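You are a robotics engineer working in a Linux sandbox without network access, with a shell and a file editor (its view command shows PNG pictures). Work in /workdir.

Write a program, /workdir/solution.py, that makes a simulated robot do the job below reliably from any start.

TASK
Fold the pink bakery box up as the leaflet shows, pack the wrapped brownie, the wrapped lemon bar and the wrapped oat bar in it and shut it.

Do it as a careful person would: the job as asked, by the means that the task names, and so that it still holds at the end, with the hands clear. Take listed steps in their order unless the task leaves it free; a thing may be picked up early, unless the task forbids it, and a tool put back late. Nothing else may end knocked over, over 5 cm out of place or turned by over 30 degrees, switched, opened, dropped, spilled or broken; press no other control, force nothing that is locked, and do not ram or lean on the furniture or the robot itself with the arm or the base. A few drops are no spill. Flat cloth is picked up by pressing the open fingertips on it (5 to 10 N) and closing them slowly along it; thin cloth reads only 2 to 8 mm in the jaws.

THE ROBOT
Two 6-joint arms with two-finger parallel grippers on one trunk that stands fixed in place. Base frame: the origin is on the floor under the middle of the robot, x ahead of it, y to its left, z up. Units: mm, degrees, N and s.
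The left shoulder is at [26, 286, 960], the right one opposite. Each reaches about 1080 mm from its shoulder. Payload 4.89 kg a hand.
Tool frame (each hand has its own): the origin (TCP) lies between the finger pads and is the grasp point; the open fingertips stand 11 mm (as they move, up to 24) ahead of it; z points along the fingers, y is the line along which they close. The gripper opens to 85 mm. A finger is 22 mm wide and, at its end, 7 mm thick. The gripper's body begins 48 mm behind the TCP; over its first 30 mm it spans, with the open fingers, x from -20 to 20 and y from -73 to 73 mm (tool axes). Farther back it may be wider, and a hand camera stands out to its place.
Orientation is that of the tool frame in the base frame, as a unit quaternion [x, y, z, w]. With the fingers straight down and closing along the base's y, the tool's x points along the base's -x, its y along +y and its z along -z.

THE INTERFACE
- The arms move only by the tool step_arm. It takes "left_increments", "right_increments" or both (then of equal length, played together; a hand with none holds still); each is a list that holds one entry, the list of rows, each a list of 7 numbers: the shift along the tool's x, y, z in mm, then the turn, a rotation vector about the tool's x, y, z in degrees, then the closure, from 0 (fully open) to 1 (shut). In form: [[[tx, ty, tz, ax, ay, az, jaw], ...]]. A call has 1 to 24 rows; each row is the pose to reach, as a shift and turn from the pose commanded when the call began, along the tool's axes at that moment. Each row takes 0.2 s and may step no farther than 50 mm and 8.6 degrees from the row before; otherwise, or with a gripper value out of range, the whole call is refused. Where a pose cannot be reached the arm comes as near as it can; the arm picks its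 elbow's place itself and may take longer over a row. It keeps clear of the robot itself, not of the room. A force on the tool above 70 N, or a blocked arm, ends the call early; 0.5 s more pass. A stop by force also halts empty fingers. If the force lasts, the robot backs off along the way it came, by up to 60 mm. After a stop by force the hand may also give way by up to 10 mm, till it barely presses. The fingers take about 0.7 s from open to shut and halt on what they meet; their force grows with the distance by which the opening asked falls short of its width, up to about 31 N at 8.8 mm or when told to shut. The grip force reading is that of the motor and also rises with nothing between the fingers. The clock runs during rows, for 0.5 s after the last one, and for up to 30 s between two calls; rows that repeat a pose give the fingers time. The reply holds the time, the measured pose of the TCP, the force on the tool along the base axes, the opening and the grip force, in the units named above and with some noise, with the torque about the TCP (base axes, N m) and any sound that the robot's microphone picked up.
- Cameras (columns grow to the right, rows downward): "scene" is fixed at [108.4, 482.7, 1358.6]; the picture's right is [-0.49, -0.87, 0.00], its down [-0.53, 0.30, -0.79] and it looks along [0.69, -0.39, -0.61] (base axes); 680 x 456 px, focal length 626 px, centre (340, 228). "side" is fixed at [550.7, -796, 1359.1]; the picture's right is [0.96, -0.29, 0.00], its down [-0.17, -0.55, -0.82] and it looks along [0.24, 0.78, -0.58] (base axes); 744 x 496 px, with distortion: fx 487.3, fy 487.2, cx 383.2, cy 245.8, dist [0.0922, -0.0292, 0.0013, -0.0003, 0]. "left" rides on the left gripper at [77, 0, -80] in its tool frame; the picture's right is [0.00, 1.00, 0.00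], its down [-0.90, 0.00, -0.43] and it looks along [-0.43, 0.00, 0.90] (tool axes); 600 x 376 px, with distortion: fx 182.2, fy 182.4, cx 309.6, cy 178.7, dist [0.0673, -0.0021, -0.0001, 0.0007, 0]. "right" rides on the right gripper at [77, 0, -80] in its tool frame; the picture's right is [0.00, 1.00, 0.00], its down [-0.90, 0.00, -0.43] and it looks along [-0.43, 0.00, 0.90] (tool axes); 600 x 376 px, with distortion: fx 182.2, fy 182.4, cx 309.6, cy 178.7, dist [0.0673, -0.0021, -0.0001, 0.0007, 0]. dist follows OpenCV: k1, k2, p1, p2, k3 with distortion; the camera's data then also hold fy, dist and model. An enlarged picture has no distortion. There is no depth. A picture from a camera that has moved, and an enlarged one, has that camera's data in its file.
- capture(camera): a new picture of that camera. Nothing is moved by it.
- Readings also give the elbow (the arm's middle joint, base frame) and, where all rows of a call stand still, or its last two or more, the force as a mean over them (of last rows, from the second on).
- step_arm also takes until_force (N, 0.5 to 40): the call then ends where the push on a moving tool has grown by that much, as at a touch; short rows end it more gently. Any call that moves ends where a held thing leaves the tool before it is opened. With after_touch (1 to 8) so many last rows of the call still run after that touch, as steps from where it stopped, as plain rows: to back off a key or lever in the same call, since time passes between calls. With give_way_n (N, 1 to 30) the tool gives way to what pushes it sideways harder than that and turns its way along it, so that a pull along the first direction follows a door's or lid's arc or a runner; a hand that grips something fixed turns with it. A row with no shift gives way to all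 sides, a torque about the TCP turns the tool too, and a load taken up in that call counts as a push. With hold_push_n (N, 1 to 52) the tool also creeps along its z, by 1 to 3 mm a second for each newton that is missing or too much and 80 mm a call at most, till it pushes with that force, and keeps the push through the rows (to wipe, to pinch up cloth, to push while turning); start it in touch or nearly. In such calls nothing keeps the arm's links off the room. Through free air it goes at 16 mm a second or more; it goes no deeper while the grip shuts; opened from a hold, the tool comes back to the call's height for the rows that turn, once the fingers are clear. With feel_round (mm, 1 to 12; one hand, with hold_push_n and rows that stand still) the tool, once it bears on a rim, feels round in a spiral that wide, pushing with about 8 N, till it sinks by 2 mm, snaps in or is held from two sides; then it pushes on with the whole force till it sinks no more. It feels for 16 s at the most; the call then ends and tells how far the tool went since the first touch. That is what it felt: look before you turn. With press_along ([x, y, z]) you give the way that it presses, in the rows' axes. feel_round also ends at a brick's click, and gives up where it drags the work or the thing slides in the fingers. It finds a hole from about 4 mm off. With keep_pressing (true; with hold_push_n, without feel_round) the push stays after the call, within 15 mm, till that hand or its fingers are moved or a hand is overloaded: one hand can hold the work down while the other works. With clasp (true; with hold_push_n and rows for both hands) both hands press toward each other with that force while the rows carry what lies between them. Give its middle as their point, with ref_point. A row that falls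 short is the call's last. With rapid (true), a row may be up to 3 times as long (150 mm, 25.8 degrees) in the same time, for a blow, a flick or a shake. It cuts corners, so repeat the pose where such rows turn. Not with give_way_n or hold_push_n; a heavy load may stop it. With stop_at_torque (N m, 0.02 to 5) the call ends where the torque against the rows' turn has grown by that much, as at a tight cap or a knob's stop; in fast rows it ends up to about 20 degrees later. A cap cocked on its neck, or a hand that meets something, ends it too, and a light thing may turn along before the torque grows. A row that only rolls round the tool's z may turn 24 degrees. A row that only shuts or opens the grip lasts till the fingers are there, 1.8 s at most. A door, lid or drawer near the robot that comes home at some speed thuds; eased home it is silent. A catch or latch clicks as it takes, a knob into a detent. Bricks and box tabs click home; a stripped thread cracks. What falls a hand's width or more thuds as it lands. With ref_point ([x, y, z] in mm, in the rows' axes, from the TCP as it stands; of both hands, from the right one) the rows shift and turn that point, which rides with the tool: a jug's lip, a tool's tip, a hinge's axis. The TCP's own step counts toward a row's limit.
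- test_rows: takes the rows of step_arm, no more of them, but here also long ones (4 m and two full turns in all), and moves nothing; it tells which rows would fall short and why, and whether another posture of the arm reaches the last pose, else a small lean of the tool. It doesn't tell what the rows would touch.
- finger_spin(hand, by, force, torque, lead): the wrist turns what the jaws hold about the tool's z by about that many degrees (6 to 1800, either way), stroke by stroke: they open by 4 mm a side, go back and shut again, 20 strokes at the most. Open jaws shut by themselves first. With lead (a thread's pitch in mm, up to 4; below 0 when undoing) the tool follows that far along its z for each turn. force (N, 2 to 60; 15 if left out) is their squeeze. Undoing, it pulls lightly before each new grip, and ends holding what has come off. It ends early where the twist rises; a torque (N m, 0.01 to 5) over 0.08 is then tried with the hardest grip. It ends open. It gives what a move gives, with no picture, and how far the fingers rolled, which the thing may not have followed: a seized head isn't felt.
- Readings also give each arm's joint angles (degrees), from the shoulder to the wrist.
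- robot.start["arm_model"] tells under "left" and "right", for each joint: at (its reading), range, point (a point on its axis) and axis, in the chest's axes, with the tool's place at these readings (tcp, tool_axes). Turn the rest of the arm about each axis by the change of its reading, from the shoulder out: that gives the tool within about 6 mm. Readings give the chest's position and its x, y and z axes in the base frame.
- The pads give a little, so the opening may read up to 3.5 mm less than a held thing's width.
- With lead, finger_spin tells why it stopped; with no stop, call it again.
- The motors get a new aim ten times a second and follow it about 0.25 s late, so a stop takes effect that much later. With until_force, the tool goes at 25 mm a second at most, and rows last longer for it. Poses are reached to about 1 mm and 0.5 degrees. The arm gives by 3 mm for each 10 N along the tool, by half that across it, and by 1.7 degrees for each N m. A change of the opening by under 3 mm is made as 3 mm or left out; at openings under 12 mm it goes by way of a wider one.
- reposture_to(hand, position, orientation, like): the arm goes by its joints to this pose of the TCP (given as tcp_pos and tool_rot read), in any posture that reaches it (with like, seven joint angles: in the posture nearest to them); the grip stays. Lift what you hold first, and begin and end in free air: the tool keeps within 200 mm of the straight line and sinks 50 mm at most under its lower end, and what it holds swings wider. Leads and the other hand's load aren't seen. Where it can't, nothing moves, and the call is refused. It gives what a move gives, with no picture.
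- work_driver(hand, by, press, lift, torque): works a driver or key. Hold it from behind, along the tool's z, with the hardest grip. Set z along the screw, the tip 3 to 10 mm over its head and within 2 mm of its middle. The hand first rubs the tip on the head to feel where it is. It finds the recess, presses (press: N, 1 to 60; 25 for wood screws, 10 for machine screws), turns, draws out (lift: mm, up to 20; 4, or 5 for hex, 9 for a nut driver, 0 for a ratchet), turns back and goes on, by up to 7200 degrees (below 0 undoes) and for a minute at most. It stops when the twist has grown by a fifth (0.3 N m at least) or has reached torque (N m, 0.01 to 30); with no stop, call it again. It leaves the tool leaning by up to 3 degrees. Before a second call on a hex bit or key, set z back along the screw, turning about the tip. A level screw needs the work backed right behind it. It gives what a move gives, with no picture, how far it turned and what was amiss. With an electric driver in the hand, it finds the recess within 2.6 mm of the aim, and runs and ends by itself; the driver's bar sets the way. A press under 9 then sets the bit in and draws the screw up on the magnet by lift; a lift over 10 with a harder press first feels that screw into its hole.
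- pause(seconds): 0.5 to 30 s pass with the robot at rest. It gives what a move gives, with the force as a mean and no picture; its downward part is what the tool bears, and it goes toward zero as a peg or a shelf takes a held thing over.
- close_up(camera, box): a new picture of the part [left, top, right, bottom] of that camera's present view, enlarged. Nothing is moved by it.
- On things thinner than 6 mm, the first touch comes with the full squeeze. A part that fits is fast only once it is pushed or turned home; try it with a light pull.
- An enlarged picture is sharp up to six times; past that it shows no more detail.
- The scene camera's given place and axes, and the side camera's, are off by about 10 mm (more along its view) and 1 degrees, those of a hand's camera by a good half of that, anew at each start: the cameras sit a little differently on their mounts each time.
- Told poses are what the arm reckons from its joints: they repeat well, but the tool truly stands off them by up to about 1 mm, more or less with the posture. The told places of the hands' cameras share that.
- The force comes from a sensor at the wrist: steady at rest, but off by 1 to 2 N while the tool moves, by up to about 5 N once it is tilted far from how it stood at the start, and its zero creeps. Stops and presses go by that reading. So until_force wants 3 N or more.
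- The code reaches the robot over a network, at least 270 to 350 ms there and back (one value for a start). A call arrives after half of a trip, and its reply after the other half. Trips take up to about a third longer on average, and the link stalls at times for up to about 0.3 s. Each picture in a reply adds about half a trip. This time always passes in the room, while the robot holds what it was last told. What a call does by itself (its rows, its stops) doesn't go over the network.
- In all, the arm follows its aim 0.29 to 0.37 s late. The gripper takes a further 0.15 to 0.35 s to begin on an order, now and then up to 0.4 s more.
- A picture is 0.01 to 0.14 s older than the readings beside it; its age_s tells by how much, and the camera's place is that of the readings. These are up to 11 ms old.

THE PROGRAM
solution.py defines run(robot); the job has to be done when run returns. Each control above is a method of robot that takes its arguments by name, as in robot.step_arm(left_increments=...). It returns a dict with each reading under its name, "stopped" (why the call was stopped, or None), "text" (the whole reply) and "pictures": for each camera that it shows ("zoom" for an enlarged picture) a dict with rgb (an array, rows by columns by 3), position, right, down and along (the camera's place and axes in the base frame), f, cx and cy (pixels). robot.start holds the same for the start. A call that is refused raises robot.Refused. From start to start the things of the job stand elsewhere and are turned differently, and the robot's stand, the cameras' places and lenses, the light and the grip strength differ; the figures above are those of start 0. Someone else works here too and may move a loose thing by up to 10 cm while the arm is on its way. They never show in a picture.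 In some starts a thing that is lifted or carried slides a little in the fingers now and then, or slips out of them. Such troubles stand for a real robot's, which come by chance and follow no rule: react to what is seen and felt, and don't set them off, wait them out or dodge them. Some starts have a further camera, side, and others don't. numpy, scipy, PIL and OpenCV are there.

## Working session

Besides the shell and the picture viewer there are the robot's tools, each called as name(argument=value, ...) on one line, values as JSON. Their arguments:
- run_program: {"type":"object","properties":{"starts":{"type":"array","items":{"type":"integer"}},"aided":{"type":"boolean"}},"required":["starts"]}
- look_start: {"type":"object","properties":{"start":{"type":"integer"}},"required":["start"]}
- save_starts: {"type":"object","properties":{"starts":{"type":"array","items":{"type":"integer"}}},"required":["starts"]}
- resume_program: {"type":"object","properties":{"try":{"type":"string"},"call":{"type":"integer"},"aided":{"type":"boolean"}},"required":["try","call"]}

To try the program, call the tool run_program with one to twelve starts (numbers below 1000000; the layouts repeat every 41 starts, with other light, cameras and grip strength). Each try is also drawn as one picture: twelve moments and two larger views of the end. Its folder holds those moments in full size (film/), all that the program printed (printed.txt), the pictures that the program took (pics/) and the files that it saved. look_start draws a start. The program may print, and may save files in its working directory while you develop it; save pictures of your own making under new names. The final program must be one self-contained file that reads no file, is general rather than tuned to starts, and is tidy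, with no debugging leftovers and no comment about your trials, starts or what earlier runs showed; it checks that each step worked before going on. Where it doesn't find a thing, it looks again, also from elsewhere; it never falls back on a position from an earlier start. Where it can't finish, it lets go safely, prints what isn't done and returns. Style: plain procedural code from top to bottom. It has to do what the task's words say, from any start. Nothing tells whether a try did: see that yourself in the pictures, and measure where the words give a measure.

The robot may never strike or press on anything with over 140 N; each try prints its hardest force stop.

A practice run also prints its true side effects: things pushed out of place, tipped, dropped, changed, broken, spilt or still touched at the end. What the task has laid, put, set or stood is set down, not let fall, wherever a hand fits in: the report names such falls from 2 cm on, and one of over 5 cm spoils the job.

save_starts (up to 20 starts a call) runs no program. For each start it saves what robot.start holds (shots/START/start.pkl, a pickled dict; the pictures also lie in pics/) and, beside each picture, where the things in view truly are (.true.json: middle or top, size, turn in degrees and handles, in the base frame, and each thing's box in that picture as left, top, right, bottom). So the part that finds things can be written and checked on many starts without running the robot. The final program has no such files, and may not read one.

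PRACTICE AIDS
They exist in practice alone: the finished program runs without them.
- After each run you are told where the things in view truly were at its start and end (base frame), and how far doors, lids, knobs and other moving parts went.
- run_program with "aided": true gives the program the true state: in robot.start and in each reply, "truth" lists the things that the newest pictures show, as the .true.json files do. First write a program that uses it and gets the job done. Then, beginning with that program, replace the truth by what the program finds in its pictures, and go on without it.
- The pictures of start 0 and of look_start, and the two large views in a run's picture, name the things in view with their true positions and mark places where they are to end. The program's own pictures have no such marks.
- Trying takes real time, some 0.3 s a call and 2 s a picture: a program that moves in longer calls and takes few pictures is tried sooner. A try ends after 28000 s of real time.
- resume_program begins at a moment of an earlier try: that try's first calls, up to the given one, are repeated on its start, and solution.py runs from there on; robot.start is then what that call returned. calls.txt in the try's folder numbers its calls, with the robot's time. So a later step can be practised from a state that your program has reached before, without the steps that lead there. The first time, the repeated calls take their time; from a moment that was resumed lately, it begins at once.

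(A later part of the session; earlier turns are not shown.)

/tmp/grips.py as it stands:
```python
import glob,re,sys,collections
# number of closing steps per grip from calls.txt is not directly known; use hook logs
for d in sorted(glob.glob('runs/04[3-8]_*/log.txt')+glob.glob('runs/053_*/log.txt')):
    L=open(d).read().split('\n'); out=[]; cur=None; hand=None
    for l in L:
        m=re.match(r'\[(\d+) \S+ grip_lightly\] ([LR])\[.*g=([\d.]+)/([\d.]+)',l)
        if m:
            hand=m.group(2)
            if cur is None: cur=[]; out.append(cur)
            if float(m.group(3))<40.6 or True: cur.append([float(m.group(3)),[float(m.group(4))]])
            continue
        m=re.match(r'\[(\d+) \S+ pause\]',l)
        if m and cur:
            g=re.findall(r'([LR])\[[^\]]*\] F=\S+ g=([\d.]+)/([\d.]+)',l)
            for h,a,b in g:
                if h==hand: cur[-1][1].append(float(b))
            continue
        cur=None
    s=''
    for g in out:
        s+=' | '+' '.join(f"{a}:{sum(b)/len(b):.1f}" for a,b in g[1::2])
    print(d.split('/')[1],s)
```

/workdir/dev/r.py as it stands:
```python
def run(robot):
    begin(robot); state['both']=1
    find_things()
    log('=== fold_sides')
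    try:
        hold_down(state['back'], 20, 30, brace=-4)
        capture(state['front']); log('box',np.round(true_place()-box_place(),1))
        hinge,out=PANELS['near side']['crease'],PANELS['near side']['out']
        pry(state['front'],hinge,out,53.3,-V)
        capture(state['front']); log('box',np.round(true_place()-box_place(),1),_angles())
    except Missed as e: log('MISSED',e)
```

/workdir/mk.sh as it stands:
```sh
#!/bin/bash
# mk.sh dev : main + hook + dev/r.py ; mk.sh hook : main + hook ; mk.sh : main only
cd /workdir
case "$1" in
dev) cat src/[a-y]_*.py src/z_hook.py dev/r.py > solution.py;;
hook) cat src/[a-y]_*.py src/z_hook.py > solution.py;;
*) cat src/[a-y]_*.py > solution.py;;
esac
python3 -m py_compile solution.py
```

run_program(starts=[233,63,71])

```text
start 233: the program ran to its end; ended at 1097 s after 405 calls; force stops 0; side effects: none; picture: runs/059_start233/film.png
truly, at the start (base frame, mm): pink bakery box middle [744.0, -142.0, 741.0], turned 31.0 degrees; wrapped brownie middle [602.0, -349.0, 749.0], turned 178.0 degrees; pink bakery box inside top [743.0, -141.0, 743.0], turned 31.0 degrees; wrapped lemon bar middle [823.0, -428.0, 749.0], turned -105.0 degrees; wrapped oat bar middle [763.0, 311.0, 749.0], turned 72.0 degrees; pink bakery box lid flap middle [574.0, 135.0, 741.0], turned to 0.0 degrees (shut 90.0, open 0.0); pink bakery box lid middle [628.0, 46.0, 741.0], turned to -0.0 degrees (shut 90.0, open 0.0); pink bakery box left lid wing middle [535.0, -7.0, 741.0], turned to 0.0 degrees (shut 90.0, open 0.0); pink bakery box right lid wing middle [718.0, 106.0, 741.0], turned to 0.0 degrees (shut 90.0, open 0.0); pink bakery box left front ear middle [702.0, -300.0, 741.0], turned to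 -0.0 degrees (shut 90.0, open 0.0); pink bakery box back wall middle [685.0, -46.0, 741.0], turned to -0.0 degrees (shut 90.0, open 0.0); pink bakery box left side middle [643.0, -204.0, 741.0], turned to 0.0 degrees (shut 90.0, open 0.0); pink bakery box left back ear middle [585.0, -108.0, 741.0], turned to 0.0 degrees (shut 90.0, open 0.0); pink bakery box right back ear middle [786.0, 15.0, 741.0], turned to 0.0 degrees (shut 90.0, open 0.0); pink bakery box wall top middle [819.0, -264.0, 741.0], turned to -0.0 degrees (shut 90.0, open 0.0); pink bakery box front wall middle [803.0, -239.0, 741.0], turned to -0.0 degrees (shut 90.0, open 0.0)
truly, at the end (base frame, mm): pink bakery box middle [703.0, -114.0, 741.0], turned 3.0 degrees; wrapped brownie middle [649.0, -115.0, 752.0], turned -87.0 degrees; pink bakery box inside top [703.0, -112.0, 743.0], turned 3.0 degrees; wrapped lemon bar middle [761.0, -109.0, 752.0], turned -88.0 degrees; wrapped oat bar middle [705.0, -117.0, 752.0], turned -87.0 degrees; pink bakery box lid middle [702.0, -107.0, 791.0], turned to 94.5 degrees (shut 90.0, open 0.0); pink bakery box back wall middle [699.0, -26.0, 768.0], turned to 87.8 degrees (shut 90.0, open 0.0); pink bakery box right back ear middle [761.0, -27.0, 768.0], turned to 89.5 degrees (shut 90.0, open 0.0); pink bakery box right lid wing middle [788.0, -105.0, 771.0], turned to 95.1 degrees (shut 90.0, open 0.0); pink bakery box wall top middle [707.0, -197.0, 794.0], turned to 93.9 degrees (shut 90.0, open 0.0); pink bakery box right side middle [794.0, -109.0, 768.0], turned to 89.8 degrees (shut 90.0, open 0.0); pink bakery box left back ear middle [637.0, -33.0, 768.0], turned to 89.5 degrees (shut 90.0, open 0.0); pink bakery box left lid wing middle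 [617.0, -113.0, 771.0], turned to 95.0 degrees (shut 90.0, open 0.0); pink bakery box left side middle [611.0, -118.0, 768.0], turned to 89.8 degrees (shut 90.0, open 0.0); pink bakery box lid flap middle [706.0, -189.0, 766.0], turned to 85.3 degrees (shut 90.0, open 0.0); pink bakery box inner wall middle [706.0, -193.0, 768.0], turned to 85.4 degrees (shut 90.0, open 0.0)
truly, parts that move: pink bakery box lid flap turns from 90 (shut) to 0 (open) degrees: 0 at the start, 0 to 104.1 on the way, 85.3 at the end; pink bakery box lid turns from 90 (shut) to 0 (open) degrees: -0 at the start, -1 to 94.5 on the way, 94.5 at the end; pink bakery box left lid wing turns from 90 (shut) to 0 (open) degrees: 0 at the start, 0 to 159.4 on the way, 95 at the end; pink bakery box right lid wing turns from 90 (shut) to 0 (open) degrees: 0 at the start, 0 to 159.7 on the way, 95.1 at the end; pink bakery box left front ear turns from 90 (shut) to 0 (open) degrees: -0 at the start, -27.9 to 145.8 on the way, 89.6 at the end; pink bakery box back wall turns from 90 (shut) to 0 (open) degrees: -0 at the start, -1.2 to 90.5 on the way, 87.8 at the end; pink bakery box left side turns from 90 (shut) to 0 (open) degrees: 0 at the start, 0 to 146.6 on the way, 89.8 at the end; pink bakery box left back ear turns from 90 (shut) to 0 (open) degrees: 0 at the start, -27.9 to 145.7 on the way, 89.5 at the end
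The box is folded, packed and shut.

start 63: the program ran to its end; ended at 1101 s after 425 calls; force stops 0; side effects: none; picture: runs/059_start63/film.png
truly, at the start (base frame, mm): pink bakery box middle [699.0, -182.0, 741.0], turned 29.0 degrees; wrapped brownie middle [605.0, -554.0, 749.0], turned -60.0 degrees; pink bakery box inside top [698.0, -180.0, 743.0], turned 29.0 degrees; wrapped lemon bar middle [776.0, -450.0, 749.0], turned -28.0 degrees; wrapped oat bar middle [820.0, 253.0, 749.0], turned -107.0 degrees; pink bakery box lid middle [590.0, 11.0, 741.0], turned to -0.0 degrees (shut 90.0, open 0.0); pink bakery box right lid wing middle [682.0, 67.0, 741.0], turned to 0.0 degrees (shut 90.0, open 0.0); pink bakery box back wall middle [643.0, -83.0, 741.0], turned to -0.0 degrees (shut 90.0, open 0.0); pink bakery box right back ear middle [746.0, -26.0, 741.0], turned to 0.0 degrees (shut 90.0, open 0.0); pink bakery box lid flap middle [540.0, 101.0, 741.0], turned to 0.0 degrees (shut 90.0, open 0.0); pink bakery box left lid wing middle [495.0, -39.0, 741.0], turned to 0.0 degrees (shut 90.0, open 0.0); pink bakery box left back ear middle [541.0, -141.0, 741.0], turned to 0.0 degrees (shut 90.0, open 0.0); pink bakery box right side middle [802.0, -124.0, 741.0], turned to 0.0 degrees (shut 90.0, open 0.0); pink bakery box left side middle [595.0, -240.0, 741.0], turned to 0.0 degrees (shut 90.0, open 0.0); pink bakery box left front ear middle [651.0, -338.0, 741.0], turned to -0.0 degrees (shut 90.0, open 0.0); pink bakery box front wall middle [754.0, -281.0, 741.0], turned to -0.0 degrees (shut 90.0, open 0.0)
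truly, at the end (base frame, mm): pink bakery box middle [724.0, -106.0, 741.0], turned 0.0 degrees; wrapped brownie middle [726.0, -105.0, 752.0], turned 90.0 degrees; pink bakery box inside top [724.0, -105.0, 743.0], turned 0.0 degrees; wrapped lemon bar middle [669.0, -106.0, 752.0], turned 91.0 degrees; wrapped oat bar middle [782.0, -110.0, 752.0], turned 88.0 degrees; pink bakery box lid middle [725.0, -99.0, 792.0], turned to 94.1 degrees (shut 90.0, open 0.0); pink bakery box back wall middle [725.0, -19.0, 768.0], turned to 87.7 degrees (shut 90.0, open 0.0); pink bakery box right back ear middle [787.0, -23.0, 768.0], turned to 89.5 degrees (shut 90.0, open 0.0); pink bakery box right lid wing middle [809.0, -102.0, 771.0], turned to 96.1 degrees (shut 90.0, open 0.0); pink bakery box wall top middle [724.0, -190.0, 794.0], turned to 92.4 degrees (shut 90.0, open 0.0); pink bakery box right side middle [816.0, -107.0, 768.0], turned to 89.6 degrees (shut 90.0, open 0.0); pink bakery box left back ear middle [662.0, -23.0, 768.0], turned to 89.5 degrees (shut 90.0, open 0.0); pink bakery box left lid wing middle [639.0, -102.0, 771.0], turned to 94.5 degrees (shut 90.0, open 0.0); pink bakery box left side middle [633.0, -106.0, 768.0], turned to 89.6 degrees (shut 90.0, open 0.0); pink bakery box lid flap middle [724.0, -181.0, 767.0], turned to 85.7 degrees (shut 90.0, open 0.0); pink bakery box inner wall middle [724.0, -186.0, 768.0], turned to 86.8 degrees (shut 90.0, open 0.0)
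truly, parts that move: pink bakery box lid turns from 90 (shut) to 0 (open) degrees: -0 at the start, -0.8 to 94.1 on the way, 94.1 at the end; pink bakery box right lid wing turns from 90 (shut) to 0 (open) degrees: 0 at the start, 0 to 161.6 on the way, 96.1 at the end; pink bakery box back wall turns from 90 (shut) to 0 (open) degrees: -0 at the start, -1.2 to 90.5 on the way, 87.7 at the end; pink bakery box right back ear turns from 90 (shut) to 0 (open) degrees: 0 at the start, -27.9 to 144.7 on the way, 89.5 at the end; pink bakery box lid flap turns from 90 (shut) to 0 (open) degrees: 0 at the start, 0 to 102.5 on the way, 85.7 at the end; pink bakery box left lid wing turns from 90 (shut) to 0 (open) degrees: 0 at the start, 0 to 158.7 on the way, 94.5 at the end; pink bakery box left back ear turns from 90 (shut) to 0 (open) degrees: 0 at the start, -27.9 to 146 on the way, 89.5 at the end; pink bakery box right side turns from 90 (shut) to 0 (open) degrees: 0 at the start, 0 to 146.6 on the way, 89.6 at the end
The box is folded, packed and shut.

start 71: the program ran to its end; ended at 1062 s after 401 calls; force stops 0; side effects: none; picture: runs/059_start71/film.png
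truly, at the start (base frame, mm): pink bakery box middle [806.0, -30.0, 741.0], turned 33.0 degrees; wrapped brownie middle [727.0, -286.0, 749.0], turned 179.0 degrees; pink bakery box inside top [806.0, -29.0, 743.0], turned 33.0 degrees; wrapped lemon bar middle [950.0, -308.0, 749.0], turned -9.0 degrees; wrapped oat bar middle [794.0, 332.0, 749.0], turned 117.0 degrees; pink bakery box left lid wing middle [594.0, 100.0, 741.0], turned to 0.0 degrees (shut 90.0, open 0.0); pink bakery box lid flap middle [629.0, 242.0, 741.0], turned to 0.0 degrees (shut 90.0, open 0.0); pink bakery box left front ear middle [769.0, -189.0, 741.0], turned to -0.0 degrees (shut 90.0, open 0.0); pink bakery box lid middle [686.0, 155.0, 741.0], turned to -0.0 degrees (shut 90.0, open 0.0); pink bakery box left back ear middle [646.0, 0.0, 741.0], turned to 0.0 degrees (shut 90.0, open 0.0); pink bakery box left side middle [707.0, -95.0, 741.0], turned to 0.0 degrees (shut 90.0, open 0.0); pink bakery box back wall middle [745.0, 65.0, 741.0], turned to -0.0 degrees (shut 90.0, open 0.0); pink bakery box right lid wing middle [774.0, 217.0, 741.0], turned to 0.0 degrees (shut 90.0, open 0.0); pink bakery box inner wall middle [901.0, -175.0, 741.0], turned to -0.0 degrees (shut 90.0, open 0.0); pink bakery box wall top middle [885.0, -150.0, 741.0], turned to -0.0 degrees (shut 90.0, open 0.0); pink bakery box front wall middle [868.0, -125.0, 741.0], turned to -0.0 degrees (shut 90.0, open 0.0)
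truly, at the end (base frame, mm): pink bakery box middle [723.0, -106.0, 741.0], turned 2.0 degrees; wrapped brownie middle [669.0, -108.0, 752.0], turned -88.0 degrees; pink bakery box inside top [723.0, -104.0, 743.0], turned 2.0 degrees; wrapped lemon bar middle [782.0, -104.0, 752.0], turned 91.0 degrees; wrapped oat bar middle [726.0, -109.0, 752.0], turned 92.0 degrees; pink bakery box lid middle [723.0, -99.0, 793.0], turned to 93.7 degrees (shut 90.0, open 0.0); pink bakery box back wall middle [720.0, -18.0, 768.0], turned to 87.7 degrees (shut 90.0, open 0.0); pink bakery box right back ear middle [783.0, -20.0, 768.0], turned to 89.5 degrees (shut 90.0, open 0.0); pink bakery box right lid wing middle [808.0, -99.0, 772.0], turned to 95.3 degrees (shut 90.0, open 0.0); pink bakery box wall top middle [726.0, -189.0, 794.0], turned to 92.5 degrees (shut 90.0, open 0.0); pink bakery box right side middle [815.0, -103.0, 768.0], turned to 89.6 degrees (shut 90.0, open 0.0); pink bakery box left back ear middle [658.0, -24.0, 768.0], turned to 89.5 degrees (shut 90.0, open 0.0); pink bakery box left lid wing middle [638.0, -104.0, 772.0], turned to 95.1 degrees (shut 90.0, open 0.0); pink bakery box left side middle [632.0, -109.0, 768.0], turned to 89.7 degrees (shut 90.0, open 0.0); pink bakery box lid flap middle [726.0, -181.0, 768.0], turned to 86.1 degrees (shut 90.0, open 0.0); pink bakery box inner wall middle [726.0, -185.0, 768.0], turned to 86.7 degrees (shut 90.0, open 0.0)
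truly, parts that move: pink bakery box left lid wing turns from 90 (shut) to 0 (open) degrees: 0 at the start, 0 to 159.7 on the way, 95.1 at the end; pink bakery box lid flap turns from 90 (shut) to 0 (open) degrees: 0 at the start, 0 to 102.6 on the way, 86.1 at the end; pink bakery box left front ear turns from 90 (shut) to 0 (open) degrees: -0 at the start, -27.9 to 146.4 on the way, 89.6 at the end; pink bakery box lid turns from 90 (shut) to 0 (open) degrees: -0 at the start, -0.9 to 93.7 on the way, 93.7 at the end; pink bakery box left back ear turns from 90 (shut) to 0 (open) degrees: 0 at the start, -27.9 to 147.1 on the way, 89.5 at the end; pink bakery box left side turns from 90 (shut) to 0 (open) degrees: 0 at the start, 0 to 146.5 on the way, 89.7 at the end; pink bakery box back wall turns from 90 (shut) to 0 (open) degrees: -0 at the start, -1.2 to 90.5 on the way, 87.7 at the end; pink bakery box right lid wing turns from 90 (shut) to 0 (open) degrees: 0 at the start, 0 to 160.1 on the way, 95.3 at the end
The box is folded, packed and shut.
```

```bash
cd /workdir && sed -i "s#glob.glob('runs/04\[3-8\]_\*/log.txt')+glob.glob('runs/053_\*/log.txt')#glob.glob('runs/'+sys.argv[1]+'_*/log.txt')#" /tmp/grips.py && python3 /tmp/grips.py 059; cat /tmp/ends.py; ./mk.sh
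```

```text
059_start233  | 37.5:1.1 37.3:1.3 | 39.7:0.7 39.2:1.7 | 37.5:1.1 36.7:1.3 | 39.7:1.4 | 40.0:0.3 39.7:1.6
059_start63  | 39.6:1.1 | 39.6:1.0 | 40.5:0.8 38.9:5.3 | 39.6:0.9 39.1:1.9 | 36.8:1.2
059_start71  | 40.0:1.2 | 37.6:1.1 37.2:0.8 36.8:1.2 | 37.6:1.0 37.2:1.0 | 40.0:1.4 | 40.0:0.1 39.6:1.0
import glob,sys
from PIL import Image, ImageDraw
D=sorted(sum((glob.glob(f'runs/{r}_start*') for r in sys.argv[1:]),[]))
W=Image.new('RGB',(8*180,(len(D)+3)//4*160))
for i,d in enumerate(D):
    fs=sorted(glob.glob(d+'/pics/*.png'))
    n=[int(f.split('/')[-1][:3]) for f in fs]
    last=fs[-1]; before=[f for f,k in zip(fs,n) if k<n[-1]-15][-1]
    for j,f in enumerate((before,last)):
        im=Image.open(f).convert('RGB').crop((190,10,440,232)).resize((180,160),Image.LANCZOS)
        ImageDraw.Draw(im).text((3,3),d[-3:],fill=(255,255,0))
        W.paste(im,((i%4*2+j)*180,i//4*160))
W.save('/tmp/ends.png')
```

run_program(starts=[241,242,243,244,245,246,247,248,249,250,251,252])

```text
start 241: the program ran to its end; ended at 972 s after 344 calls; force stops 0; side effects: none; picture: runs/060_start241/film.png
truly, at the start (base frame, mm): pink bakery box middle [802.0, -159.0, 741.0], turned -3.0 degrees; wrapped brownie middle [714.0, -438.0, 749.0], turned 87.0 degrees; pink bakery box inside top [802.0, -157.0, 743.0], turned -3.0 degrees; wrapped lemon bar middle [965.0, -415.0, 749.0], turned 106.0 degrees; wrapped oat bar middle [881.0, 334.0, 749.0], turned 95.0 degrees; pink bakery box left lid wing middle [707.0, 71.0, 741.0], turned to 0.0 degrees (shut 90.0, open 0.0); pink bakery box left back ear middle [690.0, -40.0, 741.0], turned to 0.0 degrees (shut 90.0, open 0.0); pink bakery box lid middle [814.0, 62.0, 741.0], turned to 0.0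 degrees (shut 90.0, open 0.0); pink bakery box lid flap middle [820.0, 165.0, 741.0], turned to 0.0 degrees (shut 90.0, open 0.0); pink bakery box left front ear middle [678.0, -265.0, 741.0], turned to -0.0 degrees (shut 90.0, open 0.0); pink bakery box left side middle [684.0, -152.0, 741.0], turned to 0.0 degrees (shut 90.0, open 0.0); pink bakery box back wall middle [808.0, -46.0, 741.0], turned to -0.0 degrees (shut 90.0, open 0.0)
truly, at the end (base frame, mm): pink bakery box middle [710.0, -110.0, 741.0], turned -2.0 degrees; wrapped brownie middle [654.0, -110.0, 752.0], turned 89.0 degrees; pink bakery box inside top [711.0, -109.0, 743.0], turned -2.0 degrees; wrapped lemon bar middle [767.0, -108.0, 752.0], turned -93.0 degrees; wrapped oat bar middle [711.0, -111.0, 752.0], turned 88.0 degrees; pink bakery box lid middle [711.0, -103.0, 792.0], turned to 93.7 degrees (shut 90.0, open 0.0); pink bakery box back wall middle [713.0, -23.0, 768.0], turned to 87.9 degrees (shut 90.0, open 0.0); pink bakery box right back ear middle [775.0, -29.0, 768.0], turned to 89.5 degrees (shut 90.0, open 0.0); pink bakery box right lid wing middle [796.0, -109.0, 772.0], turned to 95.3 degrees (shut 90.0, open 0.0); pink bakery box wall top middle [708.0, -194.0, 794.0], turned to 91.6 degrees (shut 90.0, open 0.0); pink bakery box left back ear middle [651.0, -25.0, 768.0], turned to 89.5 degrees (shut 90.0, open 0.0); pink bakery box right side middle [802.0, -113.0, 768.0], turned to 89.5 degrees (shut 90.0, open 0.0); pink bakery box left lid wing middle [625.0, -104.0, 771.0], turned to 93.4 degrees (shut 90.0, open 0.0); pink bakery box left side middle [619.0, -107.0, 768.0], turned to 89.5 degrees (shut 90.0, open 0.0); pink bakery box lid flap middle [708.0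, -186.0, 768.0], turned to 86.1 degrees (shut 90.0, open 0.0); pink bakery box inner wall middle [708.0, -190.0, 768.0], turned to 87.7 degrees (shut 90.0, open 0.0)
truly, parts that move: pink bakery box left lid wing turns from 90 (shut) to 0 (open) degrees: 0 at the start, -0.7 to 156.9 on the way, 93.4 at the end; pink bakery box left back ear turns from 90 (shut) to 0 (open) degrees: 0 at the start, -27.9 to 145 on the way, 89.5 at the end; pink bakery box lid turns from 90 (shut) to 0 (open) degrees: 0 at the start, -0.8 to 93.7 on the way, 93.7 at the end; pink bakery box lid flap turns from 90 (shut) to 0 (open) degrees: 0 at the start, 0 to 104.2 on the way, 86.1 at the end; pink bakery box left front ear turns from 90 (shut) to 0 (open) degrees: -0 at the start, -27.9 to 146.9 on the way, 89.6 at the end; pink bakery box left side turns from 90 (shut) to 0 (open) degrees: 0 at the start, -1.7 to 146.7 on the way, 89.5 at the end; pink bakery box back wall turns from 90 (shut) to 0 (open) degrees: -0 at the start, -0.5 to 90.5 on the way, 87.9 at the end; pink bakery box inner wall turns from 90 (shut) to 0 (open) degrees: -0 at the start, -0 to 118.2 on the way, 87.7 at the end
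The box is folded, packed and shut.

start 242: the program ran to its end; ended at 1031 s after 380 calls; force stops 0; side effects: none; picture: runs/060_start242/film.png
truly, at the start (base frame, mm): pink bakery box middle [709.0, 116.0, 741.0], turned 148.0 degrees; wrapped brownie middle [825.0, -340.0, 749.0], turned -18.0 degrees; pink bakery box inside top [708.0, 115.0, 743.0], turned 148.0 degrees; wrapped lemon bar middle [689.0, -460.0, 749.0], turned 49.0 degrees; wrapped oat bar middle [713.0, 408.0, 749.0], turned -156.0 degrees; pink bakery box right front ear middle [668.0, 274.0, 741.0], turned to -0.0 degrees (shut 90.0, open 0.0); pink bakery box right side middle [609.0, 178.0, 741.0], turned to 0.0 degrees (shut 90.0, open 0.0); pink bakery box front wall middle [769.0, 213.0, 741.0], turned to -0.0 degrees (shut 90.0, open 0.0); pink bakery box wall top middle [785.0, 238.0, 741.0], turned to -0.0 degrees (shut 90.0, open 0.0); pink bakery box inner wall middle [800.0, 263.0, 741.0], turned to -0.0 degrees (shut 90.0, open 0.0); pink bakery box right back ear middle [550.0, 83.0, 741.0], turned to 0.0 degrees (shut 90.0, open 0.0); pink bakery box back wall middle [650.0, 20.0, 741.0], turned to -0.0 degrees (shut 90.0, open 0.0); pink bakery box left front ear middle [869.0, 150.0, 741.0], turned to -0.0 degrees (shut 90.0, open 0.0); pink bakery box left side middle [810.0, 54.0, 741.0], turned to -0.0 degrees (shut 90.0, open 0.0); pink bakery box left back ear middle [751.0, -41.0, 741.0], turned to 0.0 degrees (shut 90.0, open 0.0); pink bakery box left lid wing middle [683.0, -131.0, 741.0], turned to 0.0 degrees (shut 90.0, open 0.0)
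truly, at the end (base frame, mm): pink bakery box middle [681.0, 106.0, 741.0], turned -180.0 degrees; wrapped brownie middle [739.0, 101.0, 752.0], turned 90.0 degrees; pink bakery box inside top [681.0, 104.0, 743.0], turned -180.0 degrees; wrapped lemon bar middle [683.0, 105.0, 752.0], turned 90.0 degrees; wrapped oat bar middle [626.0, 105.0, 752.0], turned 89.0 degrees; pink bakery box lid middle [681.0, 99.0, 791.0], turned to 94.5 degrees (shut 90.0, open 0.0); pink bakery box back wall middle [681.0, 18.0, 768.0], turned to 87.8 degrees (shut 90.0, open 0.0); pink bakery box left lid wing middle [766.0, 101.0, 771.0], turned to 95.4 degrees (shut 90.0, open 0.0); pink bakery box wall top middle [681.0, 189.0, 794.0], turned to 92.4 degrees (shut 90.0, open 0.0); pink bakery box left side middle [772.0, 106.0, 768.0], turned to 89.7 degrees (shut 90.0, open 0.0); pink bakery box right back ear middle [619.0, 22.0, 768.0], turned to 89.5 degrees (shut 90.0, open 0.0); pink bakery box right lid wing middle [597.0, 101.0, 771.0], turned to 97.5 degrees (shut 90.0, open 0.0); pink bakery box right side middle [589.0, 105.0, 768.0], turned to 89.7 degrees (shut 90.0, open 0.0); pink bakery box lid flap middle [681.0, 181.0, 766.0], turned to 85.2 degrees (shut 90.0, open 0.0); pink bakery box inner wall middle [681.0, 185.0, 768.0], turned to 86.9 degrees (shut 90.0, open 0.0); pink bakery box front wall middle [681.0, 193.0, 768.0], turned to 89.5 degrees (shut 90.0, open 0.0)
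truly, parts that move: pink bakery box right front ear turns from 90 (shut) to 0 (open) degrees: -0 at the start, -27.9 to 145.3 on the way, 89.6 at the end; pink bakery box right side turns from 90 (shut) to 0 (open) degrees: 0 at the start, 0 to 146.8 on the way, 89.7 at the end; pink bakery box front wall turns from 90 (shut) to 0 (open) degrees: -0 at the start, -0.1 to 90.9 on the way, 89.5 at the end; pink bakery box wall top turns from 90 (shut) to 0 (open) degrees: -0 at the start, -0 to 95 on the way, 92.4 at the end; pink bakery box inner wall turns from 90 (shut) to 0 (open) degrees: -0 at the start, -0 to 121.3 on the way, 86.9 at the end; pink bakery box right back ear turns from 90 (shut) to 0 (open) degrees: 0 at the start, -27.9 to 145.3 on the way, 89.5 at the end; pink bakery box back wall turns from 90 (shut) to 0 (open) degrees: -0 at the start, -1.3 to 90.5 on the way, 87.8 at the end; pink bakery box left front ear turns from 90 (shut) to 0 (open) degrees: -0 at the start, -20 to 144.8 on the way, 89.6 at the end
The box is folded, packed and shut.

start 243: the program ran to its end; ended at 950 s after 324 calls; force stops 0; side effects: none; picture: runs/060_start243/film.png
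truly, at the start (base frame, mm): pink bakery box middle [806.0, -151.0, 741.0], turned -3.0 degrees; wrapped brownie middle [911.0, -421.0, 749.0], turned 149.0 degrees; pink bakery box inside top [806.0, -149.0, 743.0], turned -3.0 degrees; wrapped lemon bar middle [775.0, -482.0, 749.0], turned 163.0 degrees; wrapped oat bar middle [904.0, 288.0, 749.0], turned 111.0 degrees; pink bakery box left front ear middle [682.0, -257.0, 741.0], turned to -0.0 degrees (shut 90.0, open 0.0); pink bakery box inner wall middle [797.0, -323.0, 741.0], turned to -0.0 degrees (shut 90.0, open 0.0); pink bakery box wall top middle [798.0, -294.0, 741.0], turned to -0.0 degrees (shut 90.0, open 0.0); pink bakery box front wall middle [800.0, -264.0, 741.0], turned to -0.0 degrees (shut 90.0, open 0.0); pink bakery box left side middle [688.0, -145.0, 741.0], turned to 0.0 degrees (shut 90.0, open 0.0); pink bakery box left lid wing middle [710.0, 79.0, 741.0], turned to 0.0 degrees (shut 90.0, open 0.0); pink bakery box right front ear middle [918.0, -269.0, 741.0], turned to -0.0 degrees (shut 90.0, open 0.0); pink bakery box left back ear middle [694.0, -33.0, 741.0], turned to 0.0 degrees (shut 90.0, open 0.0); pink bakery box lid flap middle [822.0, 173.0, 741.0], turned to 0.0 degrees (shut 90.0, open 0.0); pink bakery box lid middle [817.0, 70.0, 741.0], turned to 0.0 degrees (shut 90.0, open 0.0); pink bakery box right side middle [924.0, -157.0, 741.0], turned to 0.0 degrees (shut 90.0, open 0.0)
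truly, at the end (base frame, mm): pink bakery box middle [708.0, -117.0, 741.0], turned -2.0 degrees; wrapped brownie middle [653.0, -116.0, 752.0], turned -91.0 degrees; pink bakery box inside top [708.0, -115.0, 743.0], turned -2.0 degrees; wrapped lemon bar middle [766.0, -116.0, 752.0], turned -92.0 degrees; wrapped oat bar middle [710.0, -115.0, 752.0], turned 88.0 degrees; pink bakery box lid middle [708.0, -110.0, 792.0], turned to 93.9 degrees (shut 90.0, open 0.0); pink bakery box back wall middle [710.0, -29.0, 768.0], turned to 87.7 degrees (shut 90.0, open 0.0); pink bakery box right back ear middle [773.0, -35.0, 768.0], turned to 89.5 degrees (shut 90.0, open 0.0); pink bakery box right lid wing middle [793.0, -115.0, 772.0], turned to 94.3 degrees (shut 90.0, open 0.0); pink bakery box wall top middle [705.0, -200.0, 794.0], turned to 92.9 degrees (shut 90.0, open 0.0); pink bakery box right side middle [799.0, -120.0, 768.0], turned to 89.6 degrees (shut 90.0, open 0.0); pink bakery box left back ear middle [648.0, -32.0, 768.0], turned to 89.5 degrees (shut 90.0, open 0.0); pink bakery box left lid wing middle [622.0, -110.0, 772.0], turned to 94.1 degrees (shut 90.0, open 0.0); pink bakery box left side middle [616.0, -114.0, 768.0], turned to 89.7 degrees (shut 90.0, open 0.0); pink bakery box lid flap middle [705.0, -192.0, 768.0], turned to 85.9 degrees (shut 90.0, open 0.0); pink bakery box inner wall middle [705.0, -197.0, 768.0], turned to 86.3 degrees (shut 90.0, open 0.0)
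truly, parts that move: pink bakery box left front ear turns from 90 (shut) to 0 (open) degrees: -0 at the start, -27.9 to 144.4 on the way, 89.6 at the end; pink bakery box inner wall turns from 90 (shut) to 0 (open) degrees: -0 at the start, -0 to 117.9 on the way, 86.3 at the end; pink bakery box wall top turns from 90 (shut) to 0 (open) degrees: -0 at the start, -0.1 to 95.1 on the way, 92.9 at the end; pink bakery box front wall turns from 90 (shut) to 0 (open) degrees: -0 at the start, -0.1 to 90.9 on the way, 89.5 at the end; pink bakery box left side turns from 90 (shut) to 0 (open) degrees: 0 at the start, -1.9 to 146.7 on the way, 89.7 at the end; pink bakery box left lid wing turns from 90 (shut) to 0 (open) degrees: 0 at the start, 0 to 158 on the way, 94.1 at the end; pink bakery box right front ear turns from 90 (shut) to 0 (open) degrees: -0 at the start, -26.3 to 144.4 on the way, 89.6 at the end; pink bakery box left back ear turns from 90 (shut) to 0 (open) degrees: 0 at the start, -27.9 to 146.4 on the way, 89.5 at the end
The box is folded, packed and shut.

start 244: the program ran to its end; ended at 1193 s after 427 calls; force stops 0; side effects: none; picture: runs/060_start244/film.png
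truly, at the start (base frame, mm): pink bakery box middle [688.0, -14.0, 741.0], turned -6.0 degrees; wrapped brownie middle [663.0, -330.0, 749.0], turned 109.0 degrees; pink bakery box inside top [688.0, -12.0, 743.0], turned -6.0 degrees; wrapped lemon bar middle [811.0, -389.0, 749.0], turned 17.0 degrees; wrapped oat bar middle [835.0, 448.0, 749.0], turned -147.0 degrees; pink bakery box left lid wing middle [607.0, 222.0, 741.0], turned to 0.0 degrees (shut 90.0, open 0.0); pink bakery box left back ear middle [584.0, 112.0, 741.0], turned to 0.0 degrees (shut 90.0, open 0.0); pink bakery box inner wall middle [669.0, -185.0, 741.0], turned to -0.0 degrees (shut 90.0, open 0.0); pink bakery box lid middle [713.0, 206.0, 741.0], turned to 0.0 degrees (shut 90.0, open 0.0); pink bakery box back wall middle [701.0, 99.0, 741.0], turned to -0.0 degrees (shut 90.0, open 0.0); pink bakery box left side middle [571.0, 0.0, 741.0], turned to 0.0 degrees (shut 90.0, open 0.0); pink bakery box left front ear middle [558.0, -112.0, 741.0], turned to -0.0 degrees (shut 90.0, open 0.0); pink bakery box wall top middle [672.0, -156.0, 741.0], turned to -0.0 degrees (shut 90.0, open 0.0); pink bakery box lid flap middle [725.0, 309.0, 741.0], turned to 0.0 degrees (shut 90.0, open 0.0); pink bakery box front wall middle [675.0, -126.0, 741.0], turned to -0.0 degrees (shut 90.0, open 0.0); pink bakery box right lid wing middle [821.0, 197.0, 741.0], turned to 0.0 degrees (shut 90.0, open 0.0)
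truly, at the end (base frame, mm): pink bakery box middle [680.0, -104.0, 741.0], turned -1.0 degrees; wrapped brownie middle [738.0, -106.0, 752.0], turned 87.0 degrees; pink bakery box inside top [680.0, -102.0, 743.0], turned -1.0 degrees; wrapped lemon bar middle [625.0, -102.0, 752.0], turned 89.0 degrees; wrapped oat bar middle [681.0, -106.0, 752.0], turned 89.0 degrees; pink bakery box lid middle [680.0, -96.0, 791.0], turned to 94.5 degrees (shut 90.0, open 0.0); pink bakery box back wall middle [682.0, -16.0, 768.0], turned to 87.8 degrees (shut 90.0, open 0.0); pink bakery box right back ear middle [744.0, -21.0, 768.0], turned to 89.5 degrees (shut 90.0, open 0.0); pink bakery box right lid wing middle [764.0, -101.0, 771.0], turned to 97.4 degrees (shut 90.0, open 0.0); pink bakery box wall top middle [678.0, -187.0, 794.0], turned to 90.8 degrees (shut 90.0, open 0.0); pink bakery box right side middle [772.0, -105.0, 768.0], turned to 89.7 degrees (shut 90.0, open 0.0); pink bakery box left back ear middle [619.0, -19.0, 768.0], turned to 89.5 degrees (shut 90.0, open 0.0); pink bakery box left lid wing middle [595.0, -97.0, 771.0], turned to 95.0 degrees (shut 90.0, open 0.0); pink bakery box left side middle [588.0, -102.0, 768.0], turned to 89.7 degrees (shut 90.0, open 0.0); pink bakery box inner wall middle [679.0, -183.0, 768.0], turned to 88.4 degrees (shut 90.0, open 0.0); pink bakery box lid flap middle [679.0, -179.0, 766.0], turned to 85.2 degrees (shut 90.0, open 0.0)
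truly, parts that move: pink bakery box left lid wing turns from 90 (shut) to 0 (open) degrees: 0 at the start, 0 to 160.1 on the way, 95 at the end; pink bakery box left back ear turns from 90 (shut) to 0 (open) degrees: 0 at the start, -27.8 to 146.1 on the way, 89.5 at the end; pink bakery box inner wall turns from 90 (shut) to 0 (open) degrees: -0 at the start, -0.7 to 121.6 on the way, 88.4 at the end; pink bakery box lid turns from 90 (shut) to 0 (open) degrees: 0 at the start, -0.9 to 94.5 on the way, 94.5 at the end; pink bakery box back wall turns from 90 (shut) to 0 (open) degrees: -0 at the start, -1.9 to 90.5 on the way, 87.8 at the end; pink bakery box left side turns from 90 (shut) to 0 (open) degrees: 0 at the start, 0 to 146.2 on the way, 89.7 at the end; pink bakery box left front ear turns from 90 (shut) to 0 (open) degrees: -0 at the start, -27.9 to 145 on the way, 89.6 at the end; pink bakery box wall top turns from 90 (shut) to 0 (open) degrees: -0 at the start, -0 to 95.1 on the way, 90.8 at the end
a bar slipped out of the fingers.
The box is folded, packed and shut.

start 245: the program ran to its end; ended at 978 s after 354 calls; force stops 0; side effects: none; picture: runs/060_start245/film.png
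truly, at the start (base frame, mm): pink bakery box middle [735.0, -52.0, 741.0], turned 168.0 degrees; wrapped brownie middle [631.0, -474.0, 749.0], turned 132.0 degrees; pink bakery box inside top [735.0, -54.0, 743.0], turned 168.0 degrees; wrapped lemon bar middle [946.0, -503.0, 749.0], turned 51.0 degrees; wrapped oat bar middle [739.0, 301.0, 749.0], turned 73.0 degrees; pink bakery box right front ear middle [644.0, 83.0, 741.0], turned to -0.0 degrees (shut 90.0, open 0.0); pink bakery box right side middle [620.0, -27.0, 741.0], turned to 0.0 degrees (shut 90.0, open 0.0); pink bakery box front wall middle [760.0, 58.0, 741.0], turned to -0.0 degrees (shut 90.0, open 0.0); pink bakery box lid flap middle [665.0, -369.0, 741.0], turned to 0.0 degrees (shut 90.0, open 0.0); pink bakery box wall top middle [766.0, 88.0, 741.0], turned to -0.0 degrees (shut 90.0, open 0.0); pink bakery box inner wall middle [772.0, 116.0, 741.0], turned to -0.0 degrees (shut 90.0, open 0.0); pink bakery box lid middle [688.0, -268.0, 741.0], turned to 0.0 degrees (shut 90.0, open 0.0); pink bakery box right lid wing middle [582.0, -249.0, 741.0], turned to 0.0 degrees (shut 90.0, open 0.0); pink bakery box left lid wing middle [792.0, -295.0, 741.0], turned to 0.0 degrees (shut 90.0, open 0.0); pink bakery box right back ear middle [596.0, -137.0, 741.0], turned to 0.0 degrees (shut 90.0, open 0.0); pink bakery box left front ear middle [875.0, 32.0, 741.0], turned to -0.0 degrees (shut 90.0, open 0.0)
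truly, at the end (base frame, mm): pink bakery box middle [711.0, 86.0, 741.0], turned -178.0 degrees; wrapped brownie middle [769.0, 91.0, 752.0], turned -87.0 degrees; pink bakery box inside top [711.0, 85.0, 743.0], turned -178.0 degrees; wrapped lemon bar middle [712.0, 87.0, 752.0], turned 92.0 degrees; wrapped oat bar middle [655.0, 84.0, 752.0], turned -89.0 degrees; pink bakery box lid middle [711.0, 79.0, 791.0], turned to 94.5 degrees (shut 90.0, open 0.0); pink bakery box back wall middle [714.0, -1.0, 768.0], turned to 87.8 degrees (shut 90.0, open 0.0); pink bakery box wall top middle [708.0, 170.0, 794.0], turned to 92.9 degrees (shut 90.0, open 0.0); pink bakery box left side middle [803.0, 90.0, 768.0], turned to 89.7 degrees (shut 90.0, open 0.0); pink bakery box right back ear middle [652.0, 1.0, 768.0], turned to 89.5 degrees (shut 90.0, open 0.0); pink bakery box right lid wing middle [626.0, 79.0, 771.0], turned to 95.2 degrees (shut 90.0, open 0.0); pink bakery box right side middle [620.0, 83.0, 768.0], turned to 89.7 degrees (shut 90.0, open 0.0); pink bakery box lid flap middle [708.0, 161.0, 766.0], turned to 85.2 degrees (shut 90.0, open 0.0); pink bakery box inner wall middle [708.0, 166.0, 768.0], turned to 86.3 degrees (shut 90.0, open 0.0); pink bakery box front wall middle [708.0, 173.0, 768.0], turned to 89.5 degrees (shut 90.0, open 0.0); pink bakery box left front ear middle [770.0, 172.0, 768.0], turned to 89.6 degrees (shut 90.0, open 0.0)
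truly, parts that move: pink bakery box right front ear turns from 90 (shut) to 0 (open) degrees: -0 at the start, -27.9 to 144.4 on the way, 89.6 at the end; pink bakery box right side turns from 90 (shut) to 0 (open) degrees: 0 at the start, 0 to 146.7 on the way, 89.7 at the end; pink bakery box front wall turns from 90 (shut) to 0 (open) degrees: -0 at the start, -0.1 to 90.9 on the way, 89.5 at the end; pink bakery box lid flap turns from 90 (shut) to 0 (open) degrees: 0 at the start, 0 to 102.1 on the way, 85.2 at the end; pink bakery box wall top turns from 90 (shut) to 0 (open) degrees: -0 at the start, -0.2 to 95.1 on the way, 92.9 at the end; pink bakery box inner wall turns from 90 (shut) to 0 (open) degrees: -0 at the start, -0 to 121.4 on the way, 86.3 at the end; pink bakery box lid turns from 90 (shut) to 0 (open) degrees: 0 at the start, -1 to 94.5 on the way, 94.5 at the end; pink bakery box right lid wing turns from 90 (shut) to 0 (open) degrees: 0 at the start, 0 to 160.8 on the way, 95.2 at the end
The box is folded, packed and shut.

start 246: the program ran to its end; ended at 1082 s after 401 calls; force stops 0; side effects: none; picture: runs/060_start246/film.png
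truly, at the start (base frame, mm): pink bakery box middle [765.0, -92.0, 741.0], turned 25.0 degrees; wrapped brownie middle [887.0, -337.0, 749.0], turned 168.0 degrees; pink bakery box inside top [764.0, -91.0, 743.0], turned 25.0 degrees; wrapped lemon bar middle [777.0, -425.0, 749.0], turned 30.0 degrees; wrapped oat bar middle [877.0, 420.0, 749.0], turned -9.0 degrees; pink bakery box left lid wing middle [571.0, 65.0, 741.0], turned to 0.0 degrees (shut 90.0, open 0.0); pink bakery box left front ear middle [706.0, -244.0, 741.0], turned to -0.0 degrees (shut 90.0, open 0.0); pink bakery box lid flap middle [626.0, 202.0, 741.0], turned to 0.0 degrees (shut 90.0, open 0.0); pink bakery box lid middle [670.0, 108.0, 741.0], turned to 0.0 degrees (shut 90.0, open 0.0); pink bakery box left side middle [658.0, -142.0, 741.0], turned to 0.0 degrees (shut 90.0, open 0.0); pink bakery box left back ear middle [610.0, -41.0, 741.0], turned to 0.0 degrees (shut 90.0, open 0.0); pink bakery box back wall middle [716.0, 10.0, 741.0], turned to -0.0 degrees (shut 90.0, open 0.0); pink bakery box right lid wing middle [766.0, 157.0, 741.0], turned to 0.0 degrees (shut 90.0, open 0.0); pink bakery box wall top middle [826.0, -222.0, 741.0], turned to -0.0 degrees (shut 90.0, open 0.0); pink bakery box inner wall middle [838.0, -248.0, 741.0], turned to -0.0 degrees (shut 90.0, open 0.0); pink bakery box front wall middle [813.0, -195.0, 741.0], turned to -0.0 degrees (shut 90.0, open 0.0)
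truly, at the end (base frame, mm): pink bakery box middle [661.0, -112.0, 741.0], turned 0.0 degrees; wrapped brownie middle [608.0, -110.0, 752.0], turned -89.0 degrees; pink bakery box inside top [661.0, -110.0, 743.0], turned 0.0 degrees; wrapped lemon bar middle [719.0, -110.0, 752.0], turned 90.0 degrees; wrapped oat bar middle [664.0, -112.0, 752.0], turned -90.0 degrees; pink bakery box lid flap middle [661.0, 186.0, 833.0], turned to 50.1 degrees (shut 90.0, open 0.0); pink bakery box right back ear middle [723.0, -25.0, 768.0], turned to 83.7 degrees (shut 90.0, open 0.0); pink bakery box wall top middle [661.0, -195.0, 794.0], turned to 91.2 degrees (shut 90.0, open 0.0); pink bakery box right side middle [753.0, -112.0, 768.0], turned to 89.5 degrees (shut 90.0, open 0.0); pink bakery box left back ear middle [598.0, -26.0, 768.0], turned to 84.4 degrees (shut 90.0, open 0.0); pink bakery box back wall middle [661.0, 0.0, 751.0], turned to 19.9 degrees (shut 90.0, open 0.0); pink bakery box right lid wing middle [746.0, 98.0, 807.0], turned to 93.3 degrees (shut 90.0, open 0.0); pink bakery box left side middle [569.0, -112.0, 768.0], turned to 89.5 degrees (shut 90.0, open 0.0); pink bakery box inner wall middle [661.0, -192.0, 768.0], turned to 88.0 degrees (shut 90.0, open 0.0); pink bakery box lid middle [661.0, 102.0, 786.0], turned to -0.9 degrees (shut 90.0, open 0.0); pink bakery box front wall middle [661.0, -199.0, 768.0], turned to 89.5 degrees (shut 90.0, open 0.0)
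truly, parts that move: pink bakery box left lid wing turns from 90 (shut) to 0 (open) degrees: 0 at the start, 0 to 159.3 on the way, 94.9 at the end; pink bakery box left front ear turns from 90 (shut) to 0 (open) degrees: -0 at the start, -27.9 to 146.5 on the way, 89.6 at the end; pink bakery box lid flap turns from 90 (shut) to 0 (open) degrees: 0 at the start, 0 to 101.2 on the way, 50.1 at the end; pink bakery box lid turns from 90 (shut) to 0 (open) degrees: 0 at the start, -1 to 0.3 on the way, -0.9 at the end; pink bakery box left side turns from 90 (shut) to 0 (open) degrees: 0 at the start, 0 to 146.3 on the way, 89.5 at the end; pink bakery box left back ear turns from 90 (shut) to 0 (open) degrees: 0 at the start, -27.9 to 145.3 on the way, 84.4 at the end; pink bakery box back wall turns from 90 (shut) to 0 (open) degrees: -0 at the start, -1.5 to 83.3 on the way, 19.9 at the end; pink bakery box right lid wing turns from 90 (shut) to 0 (open) degrees: 0 at the start, 0 to 156.7 on the way, 93.3 at the end
a bar slipped out of the fingers.
a pose is out of reach.
a pose is out of reach.
a pose is out of reach.
a pose is out of reach.
a pose is out of reach.
five tries failed.
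Not done: shut the lid

start 247: the program ran to its end; ended at 997 s after 361 calls; force stops 0; side effects: none; picture: runs/060_start247/film.png
truly, at the start (base frame, mm): pink bakery box middle [752.0, -117.0, 741.0], turned 29.0 degrees; wrapped brownie middle [734.0, -432.0, 749.0], turned -66.0 degrees; pink bakery box inside top [752.0, -115.0, 743.0], turned 29.0 degrees; wrapped lemon bar middle [888.0, -386.0, 749.0], turned -19.0 degrees; wrapped oat bar middle [680.0, 301.0, 749.0], turned -21.0 degrees; pink bakery box lid flap middle [593.0, 166.0, 741.0], turned to 0.0 degrees (shut 90.0, open 0.0); pink bakery box lid middle [644.0, 76.0, 741.0], turned to -0.0 degrees (shut 90.0, open 0.0); pink bakery box left lid wing middle [548.0, 26.0, 741.0], turned to 0.0 degrees (shut 90.0, open 0.0); pink bakery box right lid wing middle [736.0, 132.0, 741.0], turned to 0.0 degrees (shut 90.0, open 0.0); pink bakery box back wall middle [697.0, -18.0, 741.0], turned to -0.0 degrees (shut 90.0, open 0.0); pink bakery box left back ear middle [594.0, -77.0, 741.0], turned to 0.0 degrees (shut 90.0, open 0.0); pink bakery box right back ear middle [800.0, 39.0, 741.0], turned to 0.0 degrees (shut 90.0, open 0.0); pink bakery box left front ear middle [705.0, -273.0, 741.0], turned to -0.0 degrees (shut 90.0, open 0.0); pink bakery box left side middle [649.0, -175.0, 741.0], turned to 0.0 degrees (shut 90.0, open 0.0)
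truly, at the end (base frame, mm): pink bakery box middle [707.0, -110.0, 741.0], turned 2.0 degrees; wrapped brownie middle [651.0, -111.0, 752.0], turned 93.0 degrees; pink bakery box inside top [707.0, -109.0, 743.0], turned 2.0 degrees; wrapped lemon bar middle [764.0, -105.0, 752.0], turned 92.0 degrees; wrapped oat bar middle [707.0, -110.0, 752.0], turned -88.0 degrees; pink bakery box lid middle [706.0, -103.0, 791.0], turned to 94.5 degrees (shut 90.0, open 0.0); pink bakery box back wall middle [703.0, -23.0, 768.0], turned to 87.8 degrees (shut 90.0, open 0.0); pink bakery box right back ear middle [766.0, -25.0, 768.0], turned to 89.5 degrees (shut 90.0, open 0.0); pink bakery box left back ear middle [641.0, -30.0, 768.0], turned to 89.5 degrees (shut 90.0, open 0.0); pink bakery box right lid wing middle [792.0, -103.0, 771.0], turned to 95.1 degrees (shut 90.0, open 0.0); pink bakery box right side middle [798.0, -107.0, 768.0], turned to 89.7 degrees (shut 90.0, open 0.0); pink bakery box left lid wing middle [621.0, -109.0, 770.0], turned to 94.2 degrees (shut 90.0, open 0.0); pink bakery box left side middle [615.0, -114.0, 768.0], turned to 89.7 degrees (shut 90.0, open 0.0); pink bakery box wall top middle [710.0, -194.0, 794.0], turned to 90.9 degrees (shut 90.0, open 0.0); pink bakery box lid flap middle [710.0, -186.0, 766.0], turned to 85.2 degrees (shut 90.0, open 0.0); pink bakery box inner wall middle [710.0, -190.0, 768.0], turned to 88.4 degrees (shut 90.0, open 0.0)
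truly, parts that move: pink bakery box lid flap turns from 90 (shut) to 0 (open) degrees: 0 at the start, 0 to 100.6 on the way, 85.2 at the end; pink bakery box lid turns from 90 (shut) to 0 (open) degrees: -0 at the start, -0.9 to 94.5 on the way, 94.5 at the end; pink bakery box left lid wing turns from 90 (shut) to 0 (open) degrees: 0 at the start, 0 to 159 on the way, 94.2 at the end; pink bakery box right lid wing turns from 90 (shut) to 0 (open) degrees: 0 at the start, 0 to 160.5 on the way, 95.1 at the end; pink bakery box back wall turns from 90 (shut) to 0 (open) degrees: -0 at the start, -1.7 to 90.5 on the way, 87.8 at the end; pink bakery box left back ear turns from 90 (shut) to 0 (open) degrees: 0 at the start, -25.2 to 144.7 on the way, 89.5 at the end; pink bakery box right back ear turns from 90 (shut) to 0 (open) degrees: 0 at the start, -23.1 to 143.4 on the way, 89.5 at the end; pink bakery box left front ear turns from 90 (shut) to 0 (open) degrees: -0 at the start, -25.2 to 145.3 on the way, 89.6 at the end
The box is folded, packed and shut.

start 248: the program ran to its end; ended at 1019 s after 361 calls; force stops 0; side effects: none; picture: runs/060_start248/film.png
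truly, at the start (base frame, mm): pink bakery box middle [754.0, -43.0, 741.0], turned 24.0 degrees; wrapped brownie middle [700.0, -426.0, 749.0], turned -53.0 degrees; pink bakery box inside top [754.0, -42.0, 743.0], turned 24.0 degrees; wrapped lemon bar middle [757.0, -323.0, 749.0], turned 170.0 degrees; wrapped oat bar middle [719.0, 385.0, 749.0], turned 54.0 degrees; pink bakery box left lid wing middle [565.0, 119.0, 741.0], turned to 0.0 degrees (shut 90.0, open 0.0); pink bakery box left back ear middle [601.0, 12.0, 741.0], turned to 0.0 degrees (shut 90.0, open 0.0); pink bakery box lid middle [665.0, 159.0, 741.0], turned to -0.0 degrees (shut 90.0, open 0.0); pink bakery box lid flap middle [623.0, 254.0, 741.0], turned to 0.0 degrees (shut 90.0, open 0.0); pink bakery box back wall middle [709.0, 60.0, 741.0], turned to -0.0 degrees (shut 90.0, open 0.0); pink bakery box left side middle [646.0, -91.0, 741.0], turned to 0.0 degrees (shut 90.0, open 0.0); pink bakery box right lid wing middle [762.0, 206.0, 741.0], turned to 0.0 degrees (shut 90.0, open 0.0); pink bakery box left front ear middle [692.0, -194.0, 741.0], turned to -0.0 degrees (shut 90.0, open 0.0); pink bakery box right back ear middle [817.0, 107.0, 741.0], turned to 0.0 degrees (shut 90.0, open 0.0); pink bakery box inner wall middle [824.0, -201.0, 741.0], turned to -0.0 degrees (shut 90.0, open 0.0); pink bakery box wall top middle [812.0, -174.0, 741.0], turned to -0.0 degrees (shut 90.0, open 0.0)
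truly, at the end (base frame, mm): pink bakery box middle [709.0, -103.0, 741.0], turned 0.0 degrees; wrapped brownie middle [766.0, -101.0, 752.0], turned 90.0 degrees; pink bakery box inside top [709.0, -101.0, 743.0], turned 0.0 degrees; wrapped lemon bar middle [653.0, -102.0, 752.0], turned -89.0 degrees; wrapped oat bar middle [709.0, -105.0, 752.0], turned -90.0 degrees; pink bakery box lid middle [709.0, -96.0, 792.0], turned to 93.8 degrees (shut 90.0, open 0.0); pink bakery box back wall middle [708.0, -15.0, 768.0], turned to 87.7 degrees (shut 90.0, open 0.0); pink bakery box right back ear middle [771.0, -20.0, 768.0], turned to 89.5 degrees (shut 90.0, open 0.0); pink bakery box right lid wing middle [794.0, -99.0, 772.0], turned to 95.1 degrees (shut 90.0, open 0.0); pink bakery box wall top middle [709.0, -187.0, 794.0], turned to 93.3 degrees (shut 90.0, open 0.0); pink bakery box right side middle [800.0, -103.0, 768.0], turned to 89.7 degrees (shut 90.0, open 0.0); pink bakery box left back ear middle [646.0, -20.0, 768.0], turned to 89.5 degrees (shut 90.0, open 0.0); pink bakery box left lid wing middle [623.0, -99.0, 772.0], turned to 93.9 degrees (shut 90.0, open 0.0); pink bakery box left side middle [617.0, -103.0, 768.0], turned to 89.7 degrees (shut 90.0, open 0.0); pink bakery box lid flap middle [709.0, -178.0, 768.0], turned to 86.0 degrees (shut 90.0, open 0.0); pink bakery box inner wall middle [709.0, -183.0, 768.0], turned to 86.0 degrees (shut 90.0, open 0.0)
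truly, parts that move: pink bakery box left lid wing turns from 90 (shut) to 0 (open) degrees: 0 at the start, 0 to 157.8 on the way, 93.9 at the end; pink bakery box left back ear turns from 90 (shut) to 0 (open) degrees: 0 at the start, -27.9 to 146.4 on the way, 89.5 at the end; pink bakery box lid turns from 90 (shut) to 0 (open) degrees: -0 at the start, -1 to 93.8 on the way, 93.8 at the end; pink bakery box lid flap turns from 90 (shut) to 0 (open) degrees: 0 at the start, 0 to 101.2 on the way, 86 at the end; pink bakery box back wall turns from 90 (shut) to 0 (open) degrees: -0 at the start, -0.7 to 90.5 on the way, 87.7 at the end; pink bakery box left side turns from 90 (shut) to 0 (open) degrees: 0 at the start, 0 to 146.2 on the way, 89.7 at the end; pink bakery box right lid wing turns from 90 (shut) to 0 (open) degrees: 0 at the start, 0 to 159.9 on the way, 95.1 at the end; pink bakery box left front ear turns from 90 (shut) to 0 (open) degrees: -0 at the start, -27.9 to 145.7 on the way, 89.6 at the end
The box is folded, packed and shut.

start 249: the program ran to its end; ended at 1179 s after 454 calls; force stops 0; side effects: none; picture: runs/060_start249/film.png
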